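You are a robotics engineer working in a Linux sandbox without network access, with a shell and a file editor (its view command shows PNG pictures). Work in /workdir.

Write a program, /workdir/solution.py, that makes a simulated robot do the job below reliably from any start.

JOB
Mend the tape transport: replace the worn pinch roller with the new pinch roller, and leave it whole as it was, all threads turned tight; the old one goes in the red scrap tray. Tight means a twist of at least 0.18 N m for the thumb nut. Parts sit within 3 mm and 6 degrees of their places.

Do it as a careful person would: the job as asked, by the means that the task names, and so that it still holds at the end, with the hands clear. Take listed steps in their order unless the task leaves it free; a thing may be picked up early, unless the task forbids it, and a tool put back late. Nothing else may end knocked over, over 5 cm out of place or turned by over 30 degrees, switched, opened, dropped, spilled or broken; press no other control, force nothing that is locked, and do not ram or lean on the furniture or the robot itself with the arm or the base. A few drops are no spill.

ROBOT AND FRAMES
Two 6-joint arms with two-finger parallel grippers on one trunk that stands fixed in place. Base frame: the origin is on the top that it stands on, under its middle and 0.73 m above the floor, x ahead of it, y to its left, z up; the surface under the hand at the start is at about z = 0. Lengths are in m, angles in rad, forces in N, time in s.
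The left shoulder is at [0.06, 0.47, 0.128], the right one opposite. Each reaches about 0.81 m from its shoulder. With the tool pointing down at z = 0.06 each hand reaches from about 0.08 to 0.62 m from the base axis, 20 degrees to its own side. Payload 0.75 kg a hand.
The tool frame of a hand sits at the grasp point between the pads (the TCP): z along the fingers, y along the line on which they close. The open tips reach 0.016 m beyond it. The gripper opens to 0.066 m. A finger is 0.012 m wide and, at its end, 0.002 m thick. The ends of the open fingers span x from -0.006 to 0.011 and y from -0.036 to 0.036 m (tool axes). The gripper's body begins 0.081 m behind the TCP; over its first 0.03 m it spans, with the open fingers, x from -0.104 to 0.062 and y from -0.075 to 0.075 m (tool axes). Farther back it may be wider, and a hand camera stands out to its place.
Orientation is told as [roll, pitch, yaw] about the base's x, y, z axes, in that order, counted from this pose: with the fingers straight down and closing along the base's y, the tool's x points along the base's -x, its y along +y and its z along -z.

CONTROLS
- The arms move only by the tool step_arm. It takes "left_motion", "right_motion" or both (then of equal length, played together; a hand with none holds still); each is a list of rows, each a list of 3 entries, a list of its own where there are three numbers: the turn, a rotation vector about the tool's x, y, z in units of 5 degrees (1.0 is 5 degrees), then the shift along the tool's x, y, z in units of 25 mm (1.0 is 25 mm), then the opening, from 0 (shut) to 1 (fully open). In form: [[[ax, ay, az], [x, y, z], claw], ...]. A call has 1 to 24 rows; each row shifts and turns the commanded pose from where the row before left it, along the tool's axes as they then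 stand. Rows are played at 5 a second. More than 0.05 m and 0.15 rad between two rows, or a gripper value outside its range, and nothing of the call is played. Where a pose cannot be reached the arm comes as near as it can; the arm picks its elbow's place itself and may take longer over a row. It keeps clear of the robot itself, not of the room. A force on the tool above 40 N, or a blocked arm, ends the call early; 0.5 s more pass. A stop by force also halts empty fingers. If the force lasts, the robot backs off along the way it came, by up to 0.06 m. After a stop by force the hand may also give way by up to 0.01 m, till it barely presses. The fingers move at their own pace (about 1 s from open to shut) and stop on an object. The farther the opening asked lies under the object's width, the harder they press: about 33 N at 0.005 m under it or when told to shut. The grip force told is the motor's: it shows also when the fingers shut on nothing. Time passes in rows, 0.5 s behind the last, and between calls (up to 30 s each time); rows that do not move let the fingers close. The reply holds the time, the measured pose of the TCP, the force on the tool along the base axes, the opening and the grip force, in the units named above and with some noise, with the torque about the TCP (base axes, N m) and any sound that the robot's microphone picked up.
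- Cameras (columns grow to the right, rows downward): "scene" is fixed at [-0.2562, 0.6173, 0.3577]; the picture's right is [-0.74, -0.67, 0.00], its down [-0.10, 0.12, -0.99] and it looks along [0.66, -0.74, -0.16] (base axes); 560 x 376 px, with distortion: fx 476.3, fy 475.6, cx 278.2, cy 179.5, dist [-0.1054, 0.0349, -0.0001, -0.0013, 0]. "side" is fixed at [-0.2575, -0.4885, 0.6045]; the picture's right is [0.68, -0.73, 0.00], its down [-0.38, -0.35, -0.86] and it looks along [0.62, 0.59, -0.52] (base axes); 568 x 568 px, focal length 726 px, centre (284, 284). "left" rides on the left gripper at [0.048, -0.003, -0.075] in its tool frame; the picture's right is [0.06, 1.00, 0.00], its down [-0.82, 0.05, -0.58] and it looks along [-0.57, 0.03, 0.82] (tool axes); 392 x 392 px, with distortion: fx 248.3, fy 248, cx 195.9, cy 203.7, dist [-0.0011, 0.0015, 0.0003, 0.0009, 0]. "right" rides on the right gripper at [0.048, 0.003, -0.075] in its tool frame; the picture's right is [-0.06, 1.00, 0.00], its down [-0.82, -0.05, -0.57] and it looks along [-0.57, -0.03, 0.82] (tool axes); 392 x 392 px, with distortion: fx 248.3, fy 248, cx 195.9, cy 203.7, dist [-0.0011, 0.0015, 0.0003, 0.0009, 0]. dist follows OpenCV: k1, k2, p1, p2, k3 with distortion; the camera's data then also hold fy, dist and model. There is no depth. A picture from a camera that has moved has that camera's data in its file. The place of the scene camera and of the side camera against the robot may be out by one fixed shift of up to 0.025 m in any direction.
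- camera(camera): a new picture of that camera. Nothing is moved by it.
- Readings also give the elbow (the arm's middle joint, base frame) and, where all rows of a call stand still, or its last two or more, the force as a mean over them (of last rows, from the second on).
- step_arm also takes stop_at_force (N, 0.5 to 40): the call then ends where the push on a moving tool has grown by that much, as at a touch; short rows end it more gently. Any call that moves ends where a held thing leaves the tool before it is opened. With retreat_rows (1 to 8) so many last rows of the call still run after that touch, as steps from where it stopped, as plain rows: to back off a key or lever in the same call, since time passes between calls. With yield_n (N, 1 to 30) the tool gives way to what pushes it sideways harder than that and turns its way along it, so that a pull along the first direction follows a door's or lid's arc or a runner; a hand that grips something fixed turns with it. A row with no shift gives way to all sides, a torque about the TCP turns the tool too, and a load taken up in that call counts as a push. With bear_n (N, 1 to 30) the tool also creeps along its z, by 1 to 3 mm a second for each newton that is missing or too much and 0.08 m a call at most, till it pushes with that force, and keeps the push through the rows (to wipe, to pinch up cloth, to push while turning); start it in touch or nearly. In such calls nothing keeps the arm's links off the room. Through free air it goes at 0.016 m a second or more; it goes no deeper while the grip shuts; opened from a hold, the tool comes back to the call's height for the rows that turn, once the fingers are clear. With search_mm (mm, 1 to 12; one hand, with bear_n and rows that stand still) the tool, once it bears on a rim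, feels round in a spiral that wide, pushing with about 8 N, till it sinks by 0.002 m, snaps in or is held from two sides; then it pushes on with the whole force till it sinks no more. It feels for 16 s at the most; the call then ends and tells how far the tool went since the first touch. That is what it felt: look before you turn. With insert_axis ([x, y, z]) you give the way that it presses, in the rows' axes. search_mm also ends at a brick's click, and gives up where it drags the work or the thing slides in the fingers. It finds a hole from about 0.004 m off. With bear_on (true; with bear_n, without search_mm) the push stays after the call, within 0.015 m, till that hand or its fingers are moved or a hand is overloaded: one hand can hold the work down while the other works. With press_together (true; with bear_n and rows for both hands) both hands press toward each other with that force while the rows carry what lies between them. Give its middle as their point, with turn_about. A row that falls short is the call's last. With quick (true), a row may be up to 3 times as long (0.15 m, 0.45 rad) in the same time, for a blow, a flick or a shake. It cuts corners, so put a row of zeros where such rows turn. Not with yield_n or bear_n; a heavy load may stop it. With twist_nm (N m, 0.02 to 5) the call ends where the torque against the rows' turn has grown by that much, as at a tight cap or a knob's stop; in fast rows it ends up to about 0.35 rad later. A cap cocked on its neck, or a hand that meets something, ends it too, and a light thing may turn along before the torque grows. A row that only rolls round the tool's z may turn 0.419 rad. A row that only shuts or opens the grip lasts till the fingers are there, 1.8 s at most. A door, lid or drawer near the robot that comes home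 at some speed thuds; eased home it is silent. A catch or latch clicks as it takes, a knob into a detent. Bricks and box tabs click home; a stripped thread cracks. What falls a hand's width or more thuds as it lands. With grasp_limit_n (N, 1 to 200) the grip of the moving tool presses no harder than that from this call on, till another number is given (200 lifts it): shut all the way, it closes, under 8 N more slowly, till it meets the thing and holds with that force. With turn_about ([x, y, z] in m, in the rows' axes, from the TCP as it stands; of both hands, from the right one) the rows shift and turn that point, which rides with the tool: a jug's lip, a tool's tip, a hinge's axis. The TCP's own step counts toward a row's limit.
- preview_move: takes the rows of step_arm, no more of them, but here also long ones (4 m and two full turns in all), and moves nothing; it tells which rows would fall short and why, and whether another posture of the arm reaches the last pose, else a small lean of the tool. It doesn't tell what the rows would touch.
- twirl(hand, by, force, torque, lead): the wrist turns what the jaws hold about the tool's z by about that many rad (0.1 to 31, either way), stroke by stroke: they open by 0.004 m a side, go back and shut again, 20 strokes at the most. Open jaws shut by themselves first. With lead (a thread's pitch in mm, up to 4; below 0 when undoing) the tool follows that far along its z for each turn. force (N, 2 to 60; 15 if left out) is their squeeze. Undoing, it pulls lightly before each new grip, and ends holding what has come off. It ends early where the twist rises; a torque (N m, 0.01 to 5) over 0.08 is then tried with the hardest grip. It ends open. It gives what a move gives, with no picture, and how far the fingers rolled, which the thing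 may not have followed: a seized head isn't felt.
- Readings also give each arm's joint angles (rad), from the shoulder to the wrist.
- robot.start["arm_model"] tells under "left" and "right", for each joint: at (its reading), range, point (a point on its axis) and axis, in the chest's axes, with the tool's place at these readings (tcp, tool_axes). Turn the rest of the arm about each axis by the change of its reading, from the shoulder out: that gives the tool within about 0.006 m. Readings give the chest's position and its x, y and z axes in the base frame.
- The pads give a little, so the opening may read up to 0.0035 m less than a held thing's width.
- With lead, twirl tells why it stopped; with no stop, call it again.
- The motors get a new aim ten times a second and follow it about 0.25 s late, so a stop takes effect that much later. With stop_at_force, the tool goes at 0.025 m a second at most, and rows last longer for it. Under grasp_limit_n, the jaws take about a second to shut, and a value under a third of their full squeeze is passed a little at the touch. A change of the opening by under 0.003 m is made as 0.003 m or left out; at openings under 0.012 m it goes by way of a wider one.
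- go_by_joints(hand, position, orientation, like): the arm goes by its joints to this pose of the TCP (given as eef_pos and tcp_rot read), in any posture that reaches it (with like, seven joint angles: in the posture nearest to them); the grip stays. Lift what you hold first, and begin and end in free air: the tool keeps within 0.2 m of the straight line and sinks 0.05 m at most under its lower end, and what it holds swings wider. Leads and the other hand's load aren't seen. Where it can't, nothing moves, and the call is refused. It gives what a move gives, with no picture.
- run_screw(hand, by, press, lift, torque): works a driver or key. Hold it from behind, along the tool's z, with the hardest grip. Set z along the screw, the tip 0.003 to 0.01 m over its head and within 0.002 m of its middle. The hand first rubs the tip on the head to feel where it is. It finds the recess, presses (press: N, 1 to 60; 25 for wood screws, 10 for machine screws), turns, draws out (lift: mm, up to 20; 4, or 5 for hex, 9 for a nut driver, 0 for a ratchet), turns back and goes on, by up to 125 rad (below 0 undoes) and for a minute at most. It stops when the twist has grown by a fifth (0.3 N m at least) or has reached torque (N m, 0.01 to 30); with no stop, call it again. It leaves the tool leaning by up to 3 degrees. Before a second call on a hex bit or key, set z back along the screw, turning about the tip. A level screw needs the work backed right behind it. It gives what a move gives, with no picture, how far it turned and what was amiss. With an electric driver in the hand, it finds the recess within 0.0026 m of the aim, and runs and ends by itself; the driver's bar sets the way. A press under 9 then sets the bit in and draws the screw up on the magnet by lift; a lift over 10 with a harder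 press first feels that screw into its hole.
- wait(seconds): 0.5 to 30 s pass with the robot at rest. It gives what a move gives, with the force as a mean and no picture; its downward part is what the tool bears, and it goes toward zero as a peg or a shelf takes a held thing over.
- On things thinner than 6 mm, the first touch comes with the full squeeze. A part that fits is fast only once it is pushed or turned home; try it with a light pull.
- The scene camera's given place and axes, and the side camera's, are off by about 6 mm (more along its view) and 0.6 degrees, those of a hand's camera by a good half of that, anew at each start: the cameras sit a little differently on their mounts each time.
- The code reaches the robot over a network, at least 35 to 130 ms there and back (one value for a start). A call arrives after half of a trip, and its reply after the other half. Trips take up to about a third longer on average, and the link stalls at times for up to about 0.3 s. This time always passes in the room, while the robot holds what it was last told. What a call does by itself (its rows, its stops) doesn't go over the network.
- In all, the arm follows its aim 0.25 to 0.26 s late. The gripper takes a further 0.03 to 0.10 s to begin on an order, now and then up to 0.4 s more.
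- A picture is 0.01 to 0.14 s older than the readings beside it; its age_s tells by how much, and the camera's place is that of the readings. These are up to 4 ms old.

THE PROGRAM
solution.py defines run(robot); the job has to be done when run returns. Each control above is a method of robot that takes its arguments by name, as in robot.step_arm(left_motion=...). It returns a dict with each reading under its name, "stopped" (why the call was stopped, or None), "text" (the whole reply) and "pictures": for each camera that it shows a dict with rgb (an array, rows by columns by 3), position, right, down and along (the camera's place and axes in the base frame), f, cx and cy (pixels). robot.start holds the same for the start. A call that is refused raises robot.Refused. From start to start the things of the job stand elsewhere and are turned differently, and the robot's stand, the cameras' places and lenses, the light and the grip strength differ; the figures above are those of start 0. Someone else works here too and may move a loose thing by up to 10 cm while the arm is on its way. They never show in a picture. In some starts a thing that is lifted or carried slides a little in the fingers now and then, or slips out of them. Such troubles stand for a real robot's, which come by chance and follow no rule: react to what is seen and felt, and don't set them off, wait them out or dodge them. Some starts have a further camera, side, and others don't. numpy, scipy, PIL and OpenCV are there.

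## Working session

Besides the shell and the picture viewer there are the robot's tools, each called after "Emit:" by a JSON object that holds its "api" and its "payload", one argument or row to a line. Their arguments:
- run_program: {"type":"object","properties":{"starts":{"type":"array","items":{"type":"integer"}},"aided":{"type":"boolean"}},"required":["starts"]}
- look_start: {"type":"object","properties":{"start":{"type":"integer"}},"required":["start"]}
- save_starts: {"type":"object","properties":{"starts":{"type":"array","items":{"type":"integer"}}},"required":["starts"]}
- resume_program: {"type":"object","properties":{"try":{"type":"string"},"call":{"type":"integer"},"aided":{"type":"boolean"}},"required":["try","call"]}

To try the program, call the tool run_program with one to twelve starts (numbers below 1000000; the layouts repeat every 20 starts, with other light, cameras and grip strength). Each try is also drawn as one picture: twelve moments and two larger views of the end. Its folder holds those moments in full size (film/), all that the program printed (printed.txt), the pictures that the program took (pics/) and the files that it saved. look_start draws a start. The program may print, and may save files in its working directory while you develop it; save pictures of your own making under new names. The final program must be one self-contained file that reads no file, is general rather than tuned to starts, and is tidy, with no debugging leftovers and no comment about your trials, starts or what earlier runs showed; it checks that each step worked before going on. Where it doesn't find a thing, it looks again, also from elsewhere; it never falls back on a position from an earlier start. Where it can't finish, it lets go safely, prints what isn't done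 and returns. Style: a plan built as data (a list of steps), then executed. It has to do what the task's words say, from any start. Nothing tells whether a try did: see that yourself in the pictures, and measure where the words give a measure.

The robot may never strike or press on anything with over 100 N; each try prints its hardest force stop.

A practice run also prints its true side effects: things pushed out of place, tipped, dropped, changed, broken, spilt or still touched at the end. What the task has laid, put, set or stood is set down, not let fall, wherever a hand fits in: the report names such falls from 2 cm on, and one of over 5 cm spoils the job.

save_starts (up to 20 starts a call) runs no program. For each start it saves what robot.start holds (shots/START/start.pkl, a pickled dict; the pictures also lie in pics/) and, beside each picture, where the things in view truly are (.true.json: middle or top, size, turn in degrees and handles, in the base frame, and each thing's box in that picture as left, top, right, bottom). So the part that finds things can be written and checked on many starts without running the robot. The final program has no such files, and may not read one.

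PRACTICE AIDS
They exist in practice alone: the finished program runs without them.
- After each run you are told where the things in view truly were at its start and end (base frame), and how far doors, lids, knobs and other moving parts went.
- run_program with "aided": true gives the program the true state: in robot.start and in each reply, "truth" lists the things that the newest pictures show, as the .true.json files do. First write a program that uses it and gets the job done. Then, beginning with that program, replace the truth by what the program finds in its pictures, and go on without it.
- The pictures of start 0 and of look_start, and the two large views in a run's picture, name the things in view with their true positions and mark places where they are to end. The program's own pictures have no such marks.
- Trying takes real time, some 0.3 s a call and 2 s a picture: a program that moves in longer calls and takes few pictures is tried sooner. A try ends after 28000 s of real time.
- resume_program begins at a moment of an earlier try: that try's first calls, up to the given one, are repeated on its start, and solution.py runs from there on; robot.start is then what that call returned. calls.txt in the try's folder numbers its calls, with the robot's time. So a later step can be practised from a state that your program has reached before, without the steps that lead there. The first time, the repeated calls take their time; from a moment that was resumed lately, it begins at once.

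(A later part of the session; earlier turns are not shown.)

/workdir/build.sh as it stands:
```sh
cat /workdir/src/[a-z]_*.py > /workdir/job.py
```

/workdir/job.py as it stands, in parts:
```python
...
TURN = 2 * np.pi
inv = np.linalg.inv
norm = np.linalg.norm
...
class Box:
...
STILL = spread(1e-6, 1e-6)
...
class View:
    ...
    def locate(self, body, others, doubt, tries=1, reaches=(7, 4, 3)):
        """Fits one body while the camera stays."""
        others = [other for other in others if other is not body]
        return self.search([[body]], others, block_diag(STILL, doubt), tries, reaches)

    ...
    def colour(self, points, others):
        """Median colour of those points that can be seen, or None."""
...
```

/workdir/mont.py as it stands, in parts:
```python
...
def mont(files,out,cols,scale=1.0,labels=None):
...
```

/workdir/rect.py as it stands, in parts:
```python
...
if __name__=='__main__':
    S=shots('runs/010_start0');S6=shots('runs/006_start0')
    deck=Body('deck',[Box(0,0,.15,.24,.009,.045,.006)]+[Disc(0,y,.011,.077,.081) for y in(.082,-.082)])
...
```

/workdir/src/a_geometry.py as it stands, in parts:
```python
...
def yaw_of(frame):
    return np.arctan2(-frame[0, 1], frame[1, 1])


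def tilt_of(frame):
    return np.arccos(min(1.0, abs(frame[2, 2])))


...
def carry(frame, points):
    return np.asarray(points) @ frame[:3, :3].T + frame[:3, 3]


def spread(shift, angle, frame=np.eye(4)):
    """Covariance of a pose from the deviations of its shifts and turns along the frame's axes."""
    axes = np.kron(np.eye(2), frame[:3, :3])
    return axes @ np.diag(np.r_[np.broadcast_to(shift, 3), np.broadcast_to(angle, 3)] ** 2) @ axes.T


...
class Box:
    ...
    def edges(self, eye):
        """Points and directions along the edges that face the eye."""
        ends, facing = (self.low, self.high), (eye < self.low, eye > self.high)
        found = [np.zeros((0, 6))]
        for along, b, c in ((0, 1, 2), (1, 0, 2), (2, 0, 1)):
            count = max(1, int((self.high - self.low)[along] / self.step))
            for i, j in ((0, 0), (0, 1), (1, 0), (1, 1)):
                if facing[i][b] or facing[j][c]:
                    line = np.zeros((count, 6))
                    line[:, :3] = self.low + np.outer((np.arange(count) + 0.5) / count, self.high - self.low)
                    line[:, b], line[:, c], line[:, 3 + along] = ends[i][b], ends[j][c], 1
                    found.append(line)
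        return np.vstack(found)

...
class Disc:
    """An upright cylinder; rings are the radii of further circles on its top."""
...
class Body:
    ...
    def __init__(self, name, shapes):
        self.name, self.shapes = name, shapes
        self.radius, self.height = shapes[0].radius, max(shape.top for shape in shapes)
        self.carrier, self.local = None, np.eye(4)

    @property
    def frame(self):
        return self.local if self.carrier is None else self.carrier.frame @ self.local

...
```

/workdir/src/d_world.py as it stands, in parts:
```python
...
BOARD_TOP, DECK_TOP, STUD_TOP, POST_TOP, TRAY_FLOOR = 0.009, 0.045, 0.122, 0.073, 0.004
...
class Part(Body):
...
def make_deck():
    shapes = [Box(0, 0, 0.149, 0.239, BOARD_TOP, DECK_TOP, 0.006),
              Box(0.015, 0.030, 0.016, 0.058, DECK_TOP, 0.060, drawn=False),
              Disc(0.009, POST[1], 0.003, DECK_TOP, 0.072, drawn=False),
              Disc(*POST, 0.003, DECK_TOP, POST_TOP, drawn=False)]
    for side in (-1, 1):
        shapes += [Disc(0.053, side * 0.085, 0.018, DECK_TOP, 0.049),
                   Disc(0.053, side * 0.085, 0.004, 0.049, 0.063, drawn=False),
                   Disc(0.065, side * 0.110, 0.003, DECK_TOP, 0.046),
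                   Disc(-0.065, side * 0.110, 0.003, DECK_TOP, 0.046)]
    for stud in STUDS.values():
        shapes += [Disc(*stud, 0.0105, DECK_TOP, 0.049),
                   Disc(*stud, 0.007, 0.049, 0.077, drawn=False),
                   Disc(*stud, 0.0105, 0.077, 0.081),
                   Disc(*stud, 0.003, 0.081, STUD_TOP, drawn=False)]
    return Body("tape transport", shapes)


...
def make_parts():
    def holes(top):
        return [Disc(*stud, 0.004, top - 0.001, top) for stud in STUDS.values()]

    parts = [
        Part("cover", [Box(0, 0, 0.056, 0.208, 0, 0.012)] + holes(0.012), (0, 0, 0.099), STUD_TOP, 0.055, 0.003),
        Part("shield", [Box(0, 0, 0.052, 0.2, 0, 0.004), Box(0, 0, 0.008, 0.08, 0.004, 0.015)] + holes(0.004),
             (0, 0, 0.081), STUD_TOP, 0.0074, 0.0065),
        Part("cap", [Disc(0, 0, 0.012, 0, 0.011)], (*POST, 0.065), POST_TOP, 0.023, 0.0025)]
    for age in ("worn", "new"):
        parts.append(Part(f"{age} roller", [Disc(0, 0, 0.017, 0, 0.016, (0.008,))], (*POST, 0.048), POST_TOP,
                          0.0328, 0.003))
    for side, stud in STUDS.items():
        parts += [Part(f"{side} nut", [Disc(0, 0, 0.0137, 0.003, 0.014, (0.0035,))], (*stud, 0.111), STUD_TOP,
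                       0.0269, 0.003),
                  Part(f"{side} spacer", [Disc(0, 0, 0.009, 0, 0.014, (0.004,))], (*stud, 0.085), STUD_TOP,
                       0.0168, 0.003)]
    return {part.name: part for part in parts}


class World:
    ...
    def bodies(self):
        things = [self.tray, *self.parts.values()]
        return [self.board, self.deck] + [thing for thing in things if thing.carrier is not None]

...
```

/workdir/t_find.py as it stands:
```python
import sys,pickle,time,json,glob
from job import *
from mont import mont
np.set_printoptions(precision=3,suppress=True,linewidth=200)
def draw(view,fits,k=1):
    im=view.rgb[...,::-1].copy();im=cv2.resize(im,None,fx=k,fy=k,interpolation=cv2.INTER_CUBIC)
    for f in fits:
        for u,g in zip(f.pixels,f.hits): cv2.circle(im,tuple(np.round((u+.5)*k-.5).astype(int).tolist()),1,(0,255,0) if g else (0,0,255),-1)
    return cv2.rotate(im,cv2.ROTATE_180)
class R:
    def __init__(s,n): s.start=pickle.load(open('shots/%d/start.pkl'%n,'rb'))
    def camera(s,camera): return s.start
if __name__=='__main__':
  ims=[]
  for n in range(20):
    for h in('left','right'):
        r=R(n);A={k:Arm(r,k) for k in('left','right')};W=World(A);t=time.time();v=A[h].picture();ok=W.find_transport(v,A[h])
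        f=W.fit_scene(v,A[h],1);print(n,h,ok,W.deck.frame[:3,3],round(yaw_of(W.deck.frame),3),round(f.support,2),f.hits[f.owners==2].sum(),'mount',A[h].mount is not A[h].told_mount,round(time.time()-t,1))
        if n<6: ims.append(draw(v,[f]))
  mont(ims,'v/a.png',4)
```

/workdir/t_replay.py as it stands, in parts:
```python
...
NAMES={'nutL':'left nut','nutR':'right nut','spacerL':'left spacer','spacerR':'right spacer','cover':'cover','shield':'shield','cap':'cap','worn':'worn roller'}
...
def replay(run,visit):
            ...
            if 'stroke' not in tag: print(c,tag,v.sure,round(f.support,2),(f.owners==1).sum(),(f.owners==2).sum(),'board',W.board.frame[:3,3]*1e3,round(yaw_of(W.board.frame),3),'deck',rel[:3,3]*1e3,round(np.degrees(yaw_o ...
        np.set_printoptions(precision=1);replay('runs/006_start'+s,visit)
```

```bash
cd /workdir; python3 - <<'E'
p='/workdir/src/d_world.py';s=open(p).read()
def rep(a,b):
    global s
    assert a in s,a
    s=s.replace(a,b)
rep('Box(0, 0, 0.149, 0.239, BOARD_TOP, DECK_TOP, 0.006)','Box(0, 0, 0.1493, 0.239, 0.011, 0.0447, 0.006)')
rep('Disc(0.053, side * 0.085, 0.018, DECK_TOP, 0.049)','Disc(0.0527, side * 0.085, 0.0181, DECK_TOP, 0.0505)')
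rep('Disc(0.053, side * 0.085, 0.004, 0.049, 0.063','Disc(0.0527, side * 0.085, 0.004, 0.0505, 0.063')
rep('0.110, 0.003,','0.110, 0.0032,')
rep('''Disc(*stud, 0.0105, DECK_TOP, 0.049),
                   Disc(*stud, 0.007, 0.049, 0.077, drawn=False),
                   Disc(*stud, 0.0105, 0.077, 0.081),
                   Disc(*stud, 0.003, 0.081, STUD_TOP, drawn=False)]''','''Disc(*stud, 0.0107, DECK_TOP, 0.052),
                   Disc(*stud, 0.007, 0.052, 0.076, drawn=False),
                   Disc(*stud, 0.011, 0.076, 0.081),
                   Disc(*stud, 0.003, 0.081, STUD_TOP)]''')
rep('Disc(*stud, 0.004, top - 0.001, top)','Disc(*stud, 0.0038, top - 0.001, top)')
rep('''[Box(0, 0, 0.056, 0.208, 0, 0.012)] + holes(0.012), (0, 0, 0.099), STUD_TOP, 0.055, 0.003),''','''[Box(0, 0, 0.0557, 0.2075, 0, 0.0124)] + holes(0.0124),
             (0, 0, 0.099), STUD_TOP, 0.055, 0.003),''')
rep('[Box(0, 0, 0.052, 0.2, 0, 0.004), Box(0, 0, 0.008, 0.08, 0.004, 0.015)] + holes(0.004)','[Box(0, 0, 0.0514, 0.2, 0, 0.0043), Box(0, 0, 0.007, 0.079, 0.0043, 0.0147)] + holes(0.0043)')
rep('Disc(0, 0, 0.012, 0, 0.011)','Disc(0, 0, 0.012, 0, 0.0103)')
rep('Disc(0, 0, 0.017, 0, 0.016,','Disc(0, 0, 0.017, 0, 0.0163,')
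rep('Disc(0, 0, 0.0137, 0.003, 0.014, (0.0035,))','Disc(0, 0, 0.01365, 0.0044, 0.0144, (0.0031,))')
rep('Disc(0, 0, 0.009, 0, 0.014, (0.004,))','Disc(0, 0, 0.0091, 0, 0.0142, (0.0036,))')
open(p,'w').write(s)
E
sh build.sh; cat > t_hand.py <<'E'
from t_replay import *
np.set_printoptions(precision=1)
ims=[];lab=[]
def visit(c,tag,W,arm,v,T):
    k,*st=tag.split()
    if k not in NAMES or st[0] not in('gripped','lifted','low','parked','around','test','tested'): return
    p=W.parts[NAMES[k]];B=W.bodies()
    if p.carrier is arm: d=spread((.002,.0004,.001),(.005,.02,.006),arm.frame)
    elif p.carrier is W.deck: d=spread((.002,.002,.0005),(.003,.003,.01))
    else: d=spread((.004,.004,.0005),(.003,.003,.05))
    f=v.locate(p,B,d,6);F=f.frames[1];loc=inv(arm.frame)@F;on=inv(W.deck.frame@p.seat)@F
    top=p.shapes[0];pts=np.array([(r*np.cos(a),r*np.sin(a),top.top) for r in np.array([.6,.8])*top.radius for a in np.arange(16)*TURN/16]) if p.round else np.array([(x,y,top.top) for x in(-.02,-.012,.012,.02) for y in np.linspace(-.09,.09,19)])
    col=v.colour(carry(F,pts),[b for b in B if b is not p]);g=np.array([(x,y,.0092) for x in np.linspace(-.15,.15,30) for y in np.linspace(-.32,.32,60)]);bc=v.colour(carry(W.board.frame,g),B[1:])
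    rel=np.log((col+3)/(bc+3)) if col is not None and bc is not None else np.zeros(3)
    print('%3d %-16s sup %.2f n%3d'%(c,tag,f.support,len(f.hits)),'tool',loc[:3,3]*1e3,'tilt %.0f'%(tilt_of(loc)*1e3),'| seat',on[:3,3]*1e3 if norm(on[:2,3])<.02 else '','yaw %.0f'%(yaw_of(on)*1e3) if not p.round else '','| col %.2f %.2f %.2f'%(rel[1],rel[0]-rel[1],rel[2]-rel[1]))
    if st[0] in('lifted','parked','test') and len(ims)<20: ims.append(draw(v,[f],2)[250:650,200:600]);lab.append('%d %s'%(c,tag))
for s in sys.argv[1:]: print('start',s);replay('runs/006_start'+s,visit)
mont(ims,'v/a.png',5,.9,lab)
E
python3 t_hand.py 0 2 8 5 6
```

```text
start 0
 11 nutL around      sup 0.99 n 69 tool [ 1.1  1.2 19.9] tilt 1 | seat [0.  0.  0.1]  | col -1.15 0.17 -0.97
 56 nutL lifted      sup 0.42 n 52 tool [-0.2  2.7 23.1] tilt 9 | seat [ 2.1 -5.5 21.9]  | col -2.27 0.28 -0.56
 59 nutL low         sup 0.36 n 53 tool [ 0.  -3.  22.9] tilt 11 | seat   | col -1.56 0.26 -1.22
 63 nutL parked      sup 0.99 n 69 tool [ 5.6 -0.3 72.2] tilt 14 | seat   | col -1.81 0.20 -0.79
 68 nutR around      sup 0.96 n 69 tool [-0.4  2.4 16.6] tilt 11 | seat [0.  0.1 0.2]  | col -2.04 0.36 -0.47
105 nutR lifted      sup 1.00 n 45 tool [ 2.3  0.1 20.6] tilt 2 | seat [ 0.8 -5.8 28.6]  | col -2.45 0.22 -0.57
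107 nutR low         sup 0.98 n 45 tool [ 2.3  0.1 20.4] tilt 6 | seat   | col -2.63 0.24 -0.50
111 nutR parked      sup 0.96 n 69 tool [ 3.1  0.2 73.1] tilt 9 | seat   | col -2.48 0.38 -0.57
119 cover around     sup 1.00 n 78 tool [ 3.5  2.2 17.5] tilt 4 | seat [ 0.  -0.4 -0. ] yaw -0 | col -0.37 -0.10 0.21
123 cover gripped    sup 0.99 n 71 tool [ 4.   0.1 17.5] tilt 4 | seat [-0.3 -0.4  0. ] yaw 2 | col -0.27 -0.11 0.20
125 cover lifted     sup 1.00 n 76 tool [ 4.3  0.1 17.6] tilt 3 | seat [ 0.8 -0.2 33.2] yaw 9 | col -0.35 -0.08 0.20
127 cover low        sup 1.00 n 76 tool [ 3.9  0.1 17.7] tilt 5 | seat  yaw 1564 | col -0.07 -0.11 0.23
131 cover parked     sup 1.00 n 86 tool [ 5.4 -0.1 66.6] tilt 3 | seat  yaw 1555 | col 0.07 -0.11 0.26
138 spacerL around   sup 1.00 n 50 tool [ 3.9 -0.4 19.5] tilt 6 | seat [-0.1  0.   0.2]  | col -1.68 -0.78 1.00
144 spacerL gripped  sup 0.94 n 16 tool [ 2.3  0.  18.4] tilt 3 | seat [ 0.4 -0.7 -0.4]  | col -1.89 -0.80 1.02
146 spacerL lifted   sup 1.00 n 33 tool [ 2.7 -0.  17.8] tilt 7 | seat [-0.5  0.8 48.9]  | col -1.86 -0.82 1.02
148 spacerL low      sup 1.00 n 33 tool [ 2.5  0.2 18. ] tilt 0 | seat   | col -1.97 -0.96 1.08
152 spacerL parked   sup 1.00 n 58 tool [ 5.  -1.7 69.7] tilt 12 | seat   | col -1.62 -0.94 1.04
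159 spacerR around   sup 0.97 n 37 tool [ 1.3 -3.4 17.7] tilt 16 | seat [ 0.1 -0.3 -0.1]  | col -2.20 -0.52 1.03
165 spacerR gripped  sup 0.93 n 27 tool [ 2.8  0.2 21.3] tilt 1 | seat [ 0.1  0.4 -0. ]  | col -2.35 -0.65 1.07
167 spacerR lifted   sup 1.00 n 34 tool [ 2.8 -0.  21.6] tilt 7 | seat [-0.5  2.3 51.9]  | col -2.34 -0.50 1.11
169 spacerR low      sup 1.00 n 34 tool [ 2.7  0.1 21.4] tilt 4 | seat   | col -1.62 -0.86 1.06
173 spacerR parked   sup 1.00 n 58 tool [ 1.8 -2.8 72.5] tilt 5 | seat   | col -1.52 -0.87 1.02
182 shield around    sup 0.88 n108 tool [ 3.   0.7 20.6] tilt 3 | seat [0.  0.3 0.3] yaw -1 | col -0.71 0.33 -0.34
188 shield gripped   sup 0.92 n 50 tool [ 1.1  0.1 21.8] tilt 30 | seat [-0.6 -4.8 -0.6] yaw -5 | col -1.33 0.49 -0.54
190 shield lifted    sup 0.93 n 59 tool [ 1.2  0.1 21.5] tilt 33 | seat [-0.1 -4.5 45.4] yaw -8 | col -1.13 0.39 -0.46
192 shield low       sup 0.92 n 59 tool [ 1.2  0.1 21.2] tilt 40 | seat  yaw 1555 | col -0.19 0.32 -0.30
196 shield parked    sup 0.90 n 89 tool [ 6.6 -2.  70.8] tilt 6 | seat  yaw 1555 | col -0.61 0.34 -0.28
204 cap around       sup 0.90 n 51 tool [ 3.3  1.  17.9] tilt 9 | seat [-0.  -0.  -0.2]  | col -1.00 -0.10 0.18
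210 cap gripped      sup 0.97 n 31 tool [ 2.4  0.2 17.6] tilt 4 | seat [ 0.2  0.1 -0.5]  | col -0.95 -0.11 0.17
212 cap lifted       sup 0.41 n 34 tool [ 7.5  0.5 17.7] tilt 11 | seat [-1.6 -2.5 34.1]  | col -1.50 -0.08 0.15
start 2
 10 nutL around      sup 0.99 n 69 tool [ 0.5  0.8 19.2] tilt 6 | seat [0.  0.1 0. ]  | col -1.09 0.12 -0.71
 38 nutL lifted      sup 0.43 n 37 tool [-2.3 -0.  21.8] tilt 7 | seat [ 1.8 -5.  27.4]  | col -0.39 -0.05 0.11
 41 nutL low         sup 0.13 n 38 tool [-2.4 -0.2 20.9] tilt 5 | seat   | col -0.77 0.09 -0.18
 45 nutL parked      sup 0.01 n 69 tool [-1.7  1.1 73.3] tilt 12 | seat   | col -0.56 0.06 -0.08
 56 nutR around      sup 0.88 n 69 tool [ 1.1  0.4 22.2] tilt 8 | seat [ 0.   0.1 -0.1]  | col -0.69 0.10 -0.66
 96 nutR lifted      sup 1.00 n 46 tool [-0.7 -0.2 21. ] tilt 13 | seat [ 0.1  2.1 23. ]  | col -0.94 0.13 -0.69
 99 nutR low         sup 0.80 n 46 tool [-0.7 -0.1 20.8] tilt 8 | seat   | col -1.72 0.21 -0.99
103 nutR parked      sup 0.94 n 69 tool [-5.5  3.  67. ] tilt 13 | seat   | col -1.80 0.22 -0.94
109 cover around     sup 1.00 n 77 tool [ 2.6  1.4 14. ] tilt 13 | seat [-0.  -0.1  0. ] yaw -1 | col -0.40 -0.03 0.17
113 cover gripped    sup 1.00 n 73 tool [ 2.3 -0.  18.4] tilt 4 | seat [ 0.9 -0.1  0.4] yaw -0 | col -0.32 -0.04 0.15
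115 cover lifted     sup 0.94 n 78 tool [ 0.8 -0.4 17. ] tilt 132 | seat [ 1.1 -0.3 15.5] yaw 14 | col -0.36 -0.06 0.14
117 cover low        sup 0.95 n 78 tool [ 0.7 -0.3 17.3] tilt 155 | seat [ 1.1 -0.8 15.3] yaw 15 | col -0.33 -0.05 0.16
121 cover parked     sup 0.00 n  0 tool [-70.  -79.2 121. ] tilt 120 | seat [  1.8  -0.3 -90. ] yaw 3 | col 0.00 0.00 0.00
131 spacerL around   sup 0.33 n 24 tool [-7.3 30.  37. ] tilt 57 | seat [-1.4  1.7 -0.1]  | col -0.51 0.04 0.00
137 spacerL gripped  sup 0.28 n 58 tool [-17.2   0.3  35.1] tilt 7 | seat   | col -2.01 0.34 -0.78
139 spacerL lifted   sup 0.28 n 58 tool [-18.1   0.1  34.5] tilt 4 | seat   | col -1.47 0.32 -0.87
141 spacerL low      sup 0.28 n 58 tool [-15.8  -0.7  35.7] tilt 5 | seat   | col -0.95 -0.04 0.08
145 spacerL parked   sup 0.00 n  0 tool [-116.2  -88.5   91.2] tilt 22 | seat   | col 0.00 0.00 0.00
152 spacerR around   sup 0.00 n 27 tool [ 5.5  7.8 20.3] tilt 7 | seat [-0.  0.  0.]  | col -0.44 0.07 -0.14
158 spacerR gripped  sup 0.00 n  0 tool [ 3.4  0.  16.3] tilt 0 | seat [ 4.2 -9.1 -0.1]  | col 0.00 0.00 0.00
start 8
 11 nutL around      sup 0.97 n 69 tool [ 0.2 -0.4 19.9] tilt 3 | seat [ 0. -0.  0.]  | col -0.72 0.11 -0.68
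 40 nutL lifted      sup 1.00 n 47 tool [-2.3 -0.1 19.8] tilt 2 | seat [ 0.5  0.4 21.9]  | col -2.60 0.37 -0.55
 43 nutL low         sup 0.96 n 46 tool [-2.3 -0.2 19.6] tilt 5 | seat   | col -2.44 0.31 -0.61
 47 nutL parked      sup 0.96 n 69 tool [-0.3  1.2 68. ] tilt 12 | seat   | col -2.07 0.23 -0.74
 52 nutR around      sup 0.96 n 69 tool [-0.2  1.8 16.9] tilt 9 | seat [0.  0.  0.1]  | col -1.79 0.27 -0.76
 91 nutR lifted      sup 1.00 n 48 tool [ 2.8  0.1 24.1] tilt 51 | seat [0.2 0.1 6.5]  | col -2.81 0.32 -0.34
 93 nutR low         sup 0.98 n 48 tool [-1.2  0.1 18.7] tilt 5 | seat   | col -2.97 0.34 -0.35
 97 nutR parked      sup 0.25 n 69 tool [  4.3  19.  119.9] tilt 191 | seat   | col -0.53 0.08 -0.04
102 cover around     sup 0.07 n 72 tool [10.4 -3.  17.1] tilt 4 | seat [2.7 0.  0.1] yaw 6 | col -0.01 -0.02 0.03
108 cover gripped    sup 0.00 n 16 tool [ 3.2  0.  15.8] tilt 0 | seat [ 7.  -7.5 -0.3] yaw 44 | col -0.19 -0.03 0.02
start 5
 10 nutL around      sup 0.94 n 69 tool [ 1.4  0.5 20.6] tilt 7 | seat [ 0. -0.  0.]  | col -0.83 0.12 -0.64
 51 nutL lifted      sup 0.91 n 46 tool [ 1.6  0.4 23.7] tilt 9 | seat [ 1.9 -2.7 22.2]  | col -2.01 0.17 -0.74
 54 nutL test        sup 0.96 n 46 tool [ 1.8  0.2 23.6] tilt 2 | seat [-0.6 -0.5 12.6]  | col -1.73 0.18 -0.98
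 58 nutL tested      sup 0.98 n 46 tool [ 1.7  0.2 23.8] tilt 4 | seat [ 0.4 -0.7  7. ]  | col -1.53 0.13 -0.79
start 6
 11 nutL around      sup 0.97 n 69 tool [-0.2 -0.  20.8] tilt 8 | seat [ 0.  -0.1 -0.1]  | col -0.64 0.09 -0.66
 59 nutL lifted      sup 1.00 n 46 tool [-3.8  0.2 19.5] tilt 15 | seat [-1.2  1.3 20.4]  | col -1.99 0.21 -0.96
 62 nutL test        sup 0.93 n 46 tool [-3.8  0.1 19.6] tilt 16 | seat [-0.8  1.8 16.5]  | col -2.17 0.22 -0.70
 65 nutL tested      sup 0.98 n 46 tool [-3.9  0.2 19.1] tilt 6 | seat [-0.9  1.7 11.3]  | col -2.35 0.27 -0.58
 71 nutL test        sup 0.89 n 46 tool [-4.1  0.1 19. ] tilt 14 | seat [-0.6  2.8 13.3]  | col -2.45 0.28 -0.54
 74 nutL tested      sup 0.89 n 46 tool [-4.3  0.2 18.2] tilt 28 | seat [ 1.6  0.3 11.1]  | col -2.38 0.24 -0.65
 80 nutL test        sup 0.96 n 46 tool [-4.5  0.2 18.1] tilt 4 | seat [-1.5  2.1 15.6]  | col -2.19 0.27 -0.82
 85 nutL tested      sup 0.98 n 46 tool [-4.5  0.3 18.2] tilt 3 | seat [-3.3  2.3 10.7]  | col -2.16 0.23 -0.76
 91 nutL test        sup 0.91 n 47 tool [-4.8  0.4 18.1] tilt 36 | seat [-2.2  5.4 14.6]  | col -1.98 0.20 -0.78
 96 nutL tested      sup 0.87 n 47 tool [-4.6  0.4 17.7] tilt 36 | seat [-0.2  2.2 10.5]  | col -1.98 0.20 -0.73
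102 nutL test        sup 0.33 n 39 tool [-4.   0.7 19.4] tilt 8 | seat [-1.6 -0.2 12.9]  | col -2.09 0.32 -0.77
106 nutL tested      sup 0.47 n 34 tool [ 0.9 -0.1 19.4] tilt 1 | seat [-0.1 -3.8  4.3]  | col -1.12 0.16 -0.75
```

View /workdir/v/a.png

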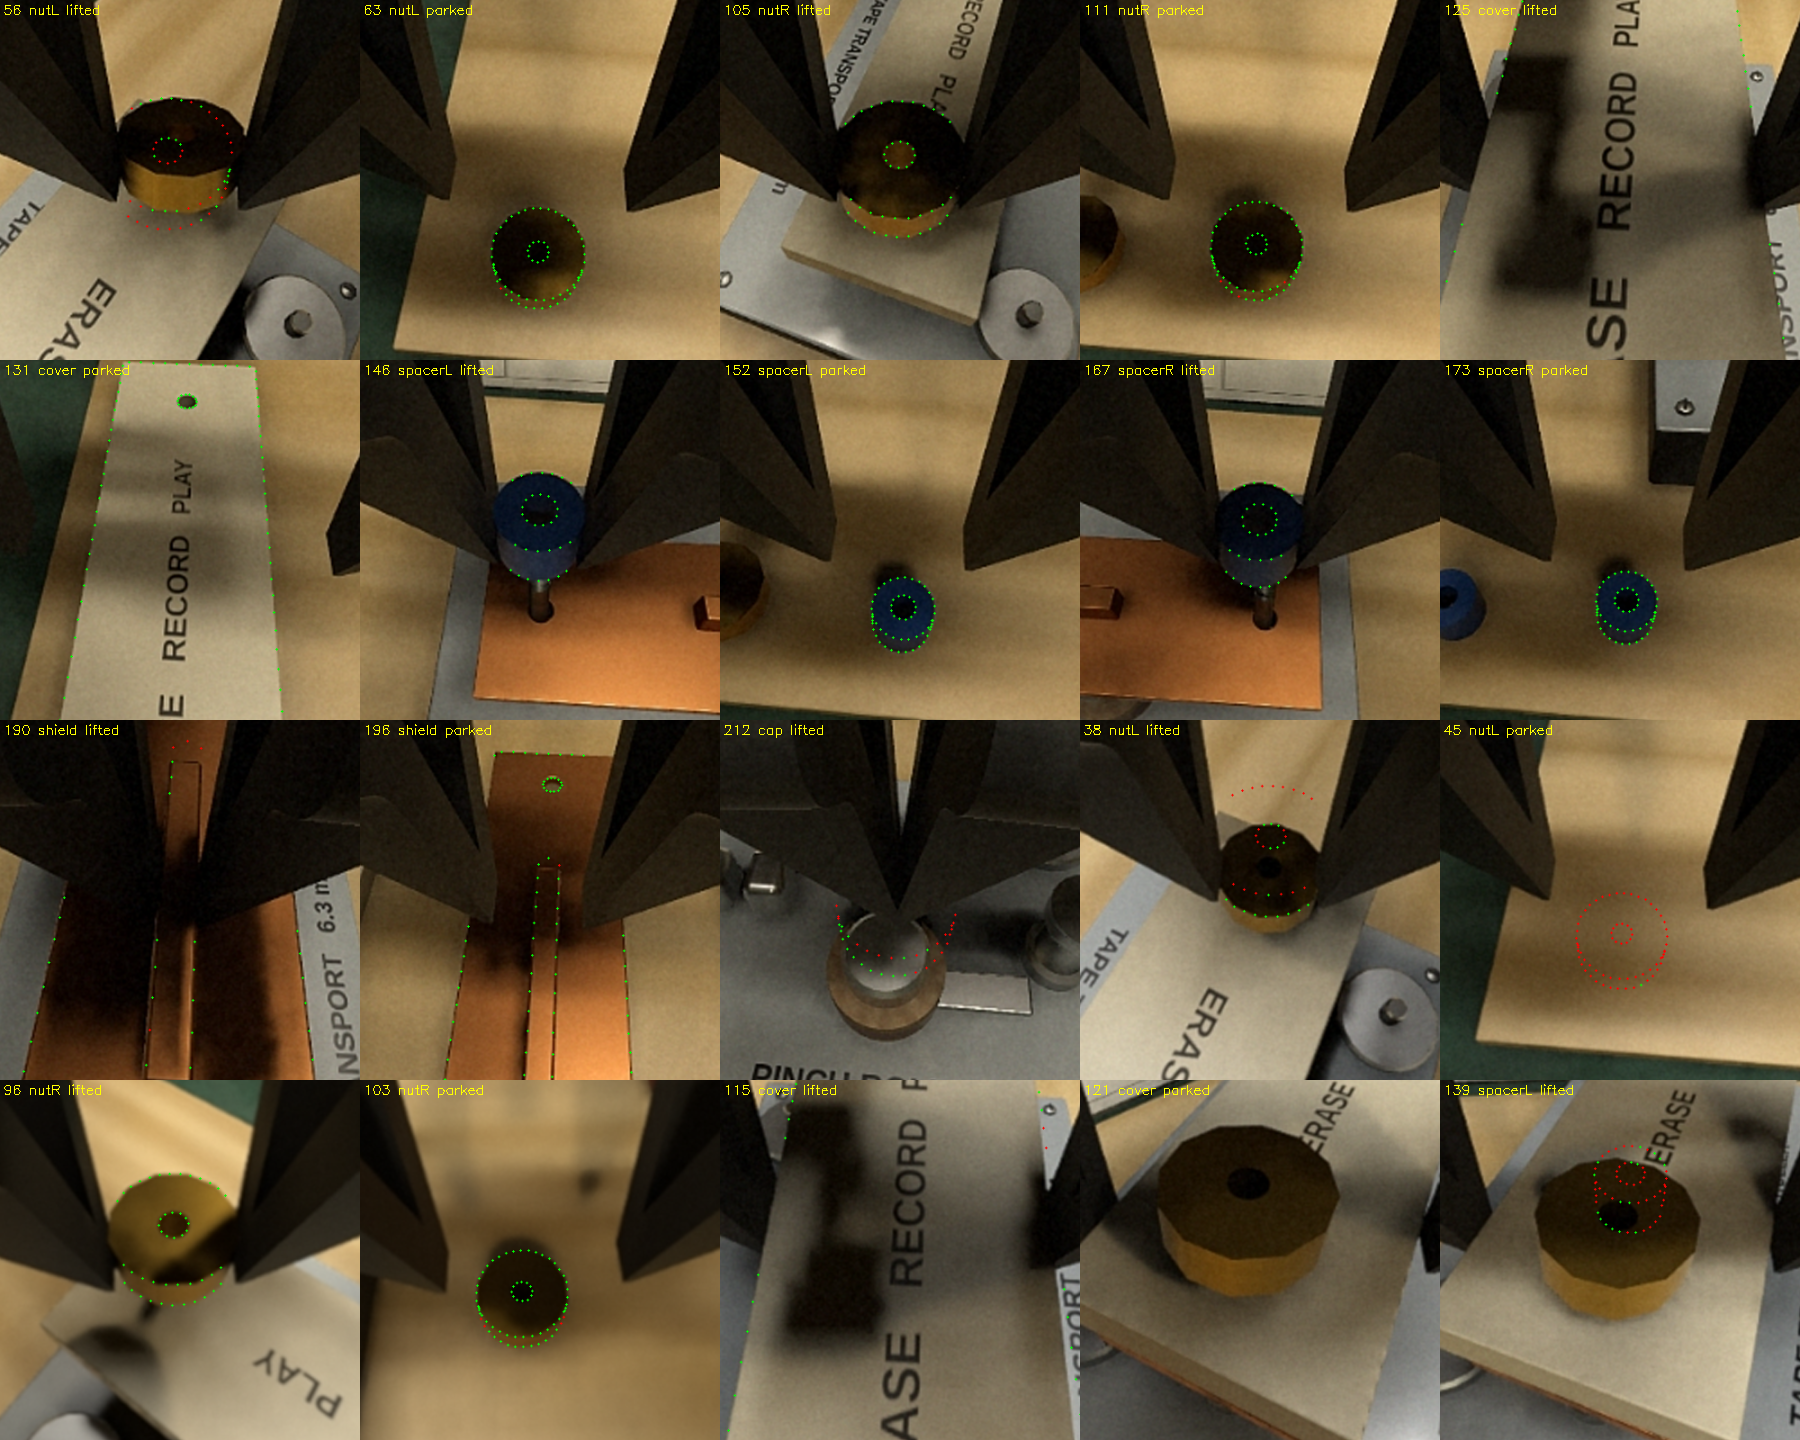

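```bash
cd /workdir; python3 - <<'E'
def edit(p,*pairs):
    s=open(p).read()
    for a,b in pairs:
        assert a in s,a
        s=s.replace(a,b)
    open(p,'w').write(s)
edit('src/a_geometry.py',('count = max(1, int((self.high - self.low)[along] / self.step))','count = max(1 if along == 2 else 5, int((self.high - self.low)[along] / self.step))'),
 ('''        self.radius, self.height = shapes[0].radius, max(shape.top for shape in shapes)
''','''        self.radius, self.height = shapes[0].radius, max(shape.top for shape in shapes)
        self.face = next(shape for shape in shapes if shape.drawn)
'''))
edit('src/d_world.py',('Box(0, 0, 0.007, 0.079, 0.0043, 0.0147)','Box(0, 0, 0.0074, 0.0794, 0.0043, 0.0147, 0.01)'))
E
sh build.sh; python3 t_hand.py 0 | grep shield; sed -i 's/d=spread((.002,.0004,.001),(.005,.02,.006),arm.frame)/d=spread((.004,.0004,.004),(.005,.2,.006),arm.frame)/; s/f=v.locate(p,B,d,6)/f=v.locate(p,B,d,30)/' t_hand.py; sed -i 's/f=v.locate(p,B,d,6)/f=v.locate(p,B,d,30)/' t_hand.py; python3 t_hand.py 0 5 6 | grep -v "around\|parked" | cut -c1-105
```

```text
182 shield around    sup 0.83 n102 tool [ 3.1  0.7 20.6] tilt 3 | seat [0.  0.4 0.4] yaw -2 | col -0.71 0.33 -0.34
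188 shield gripped   sup 0.88 n 49 tool [ 0.8  0.2 21.8] tilt 30 | seat [-0.5 -5.1 -0.6] yaw -4 | col -1.33 0.49 -0.51
190 shield lifted    sup 0.88 n 59 tool [ 0.9  0.1 21.4] tilt 32 | seat [-0.1 -4.8 45.4] yaw -9 | col -1.17 0.39 -0.45
192 shield low       sup 0.87 n 60 tool [ 0.8  0.  21.1] tilt 44 | seat  yaw 1555 | col -0.20 0.31 -0.30
196 shield parked    sup 0.83 n 83 tool [ 6.9 -2.2 70.6] tilt 5 | seat  yaw 1555 | col -0.59 0.35 -0.26
start 0
 56 nutL lifted      sup 0.94 n 48 tool [ 0.7  0.5 21.5] tilt 343 | seat [ 4.4 -5.1 23.6]  | col -2.54 0.
 59 nutL low         sup 0.43 n 53 tool [-2.1 -2.9 25.6] tilt 31 | seat   | col -1.52 0.21 -1.21
105 nutR lifted      sup 1.00 n 48 tool [ 2.2  0.1 20.7] tilt 4 | seat [ 0.8 -5.8 28.5]  | col -2.46 0.23
107 nutR low         sup 0.96 n 48 tool [ 2.3  0.1 20.4] tilt 7 | seat   | col -2.64 0.25 -0.50
123 cover gripped    sup 0.99 n 71 tool [ 4.1  0.1 17.5] tilt 4 | seat [-0.3 -0.3  0.1] yaw 2 | col -0.27
125 cover lifted     sup 1.00 n 76 tool [ 4.4  0.1 17.5] tilt 3 | seat [ 0.8 -0.  33.3] yaw 9 | col -0.36
127 cover low        sup 1.00 n 76 tool [ 4.2  0.1 17.7] tilt 3 | seat  yaw 1564 | col -0.07 -0.11 0.23
144 spacerL gripped  sup 0.92 n 24 tool [ 2.8  0.1 17.7] tilt 10 | seat [-0.  -0.6  0.1]  | col -1.90 -0.
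146 spacerL lifted   sup 1.00 n 33 tool [ 2.9 -0.  17.6] tilt 10 | seat [-0.6  0.8 48.9]  | col -1.86 -0.
148 spacerL low      sup 1.00 n 33 tool [ 2.7  0.2 17.7] tilt 3 | seat   | col -1.97 -0.96 1.08
165 spacerR gripped  sup 0.93 n 27 tool [ 2.6  0.2 21.9] tilt 4 | seat [ 0.4  0.3 -0.7]  | col -2.36 -0.6
167 spacerR lifted   sup 1.00 n 35 tool [ 2.5  0.  22.2] tilt 9 | seat [-0.2  2.3 51.1]  | col -2.35 -0.4
169 spacerR low      sup 1.00 n 35 tool [ 2.5  0.1 22. ] tilt 6 | seat   | col -1.63 -0.87 1.07
188 shield gripped   sup 0.84 n 50 tool [10.9  0.2 20.1] tilt 27 | seat [-0.4  5.   1.1] yaw -3 | col -1.
190 shield lifted    sup 0.78 n 60 tool [-0.7 -0.  19.2] tilt 38 | seat [-0.2 -6.4 47.7] yaw -15 | col -1
192 shield low       sup 0.90 n 59 tool [ 0.8  0.  21.1] tilt 45 | seat  yaw 1556 | col -0.20 0.31 -0.30
210 cap gripped      sup 0.97 n 31 tool [ 2.3  0.2 17.7] tilt 11 | seat [ 0.3  0.1 -0.7]  | col -0.95 -0.
212 cap lifted       sup 0.53 n 30 tool [ 7.9  1.  16.2] tilt 234 | seat [-2.  -2.1 35.5]  | col -1.27 -0
start 5
 51 nutL lifted      sup 0.94 n 47 tool [ 1.   0.4 24.8] tilt 20 | seat [ 1.6 -2.2 21.2]  | col -2.01 0.1
 54 nutL test        sup 0.96 n 47 tool [ 1.3  0.2 24.6] tilt 12 | seat [-0.9 -0.  11.6]  | col -1.76 0.1
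 58 nutL tested      sup 1.00 n 47 tool [ 1.   0.2 24.9] tilt 19 | seat [ 0.  -0.2  5.9]  | col -1.53 0.1
start 6
 59 nutL lifted      sup 0.98 n 46 tool [-3.7  0.2 19.5] tilt 25 | seat [-1.2  1.2 20.5]  | col -2.03 0.2
 62 nutL test        sup 0.91 n 46 tool [-3.8  0.1 19.7] tilt 25 | seat [-0.8  1.7 16.4]  | col -2.19 0.2
 65 nutL tested      sup 0.98 n 46 tool [-3.8  0.2 19.1] tilt 9 | seat [-0.8  1.7 11.3]  | col -2.36 0.27
 71 nutL test        sup 0.89 n 46 tool [-3.9  0.1 18.8] tilt 25 | seat [-0.6  2.7 13.4]  | col -2.46 0.2
 74 nutL tested      sup 0.91 n 46 tool [-4.7  0.2 18.3] tilt 53 | seat [ 1.5  0.7 10.9]  | col -2.36 0.2
 80 nutL test        sup 0.91 n 46 tool [-4.5  0.2 18. ] tilt 7 | seat [-1.5  2.1 15.7]  | col -2.19 0.27
 85 nutL tested      sup 0.98 n 46 tool [-4.4  0.3 18. ] tilt 3 | seat [-3.3  2.2 10.9]  | col -2.14 0.23
 91 nutL test        sup 0.96 n 47 tool [-3.9  0.3 17.2] tilt 72 | seat [-1.8  4.6 15.5]  | col -1.98 0.2
 96 nutL tested      sup 0.87 n 47 tool [-3.7  0.4 16.8] tilt 73 | seat [ 0.2  1.4 11.4]  | col -1.98 0.2
102 nutL test        sup 0.98 n 42 tool [-11.8   0.1  15.2] tilt 18 | seat [-4.6  7.1 17.1]  | col -2.19 
106 nutL tested      sup 1.00 n 36 tool [-12.6   0.4  19.1] tilt 402 | seat [-6.5  8.2  4.6]  | col -2.08
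```

```bash
cd /workdir; cat > /tmp/t.py <<'E'
import sys;sys.path.insert(0,'/workdir')
from t_replay import *
np.set_printoptions(precision=1)
ims=[]
def visit(c,tag,W,arm,v,T):
    if c in(182,188,192):
        p=W.parts['shield'];keep=p.carrier,p.local
        if c<190: p.carrier,p.local=W.deck,p.seat
        f=v.locate(p,W.bodies(),spread((.004,.0004,.004),(.005,.2,.006),arm.frame) if c>190 else STILL,20 if c>190 else 0);print((inv(arm.frame)@p.frame)[:3,3]*1e3,f.support)
        v.rgb=np.clip(255*(v.rgb/255)**.6,0,255).astype(np.uint8);v.rgb[~v.free]=v.rgb[~v.free]*.7+(0,0,50)
        ims.append(draw(v,[f],3)[:,300:900]);p.carrier,p.local=keep
replay('runs/006_start0',visit);mont(ims,'v/a.png',3)
E
python3 /tmp/t.py
```

```text
[ 2.7  0.6 20.9] 0.8316831683168316
[ 5.9  0.7 21.2] 0.6363636363636364
[ 2.7 -0.1 20.9] 0.8688524590163934
```

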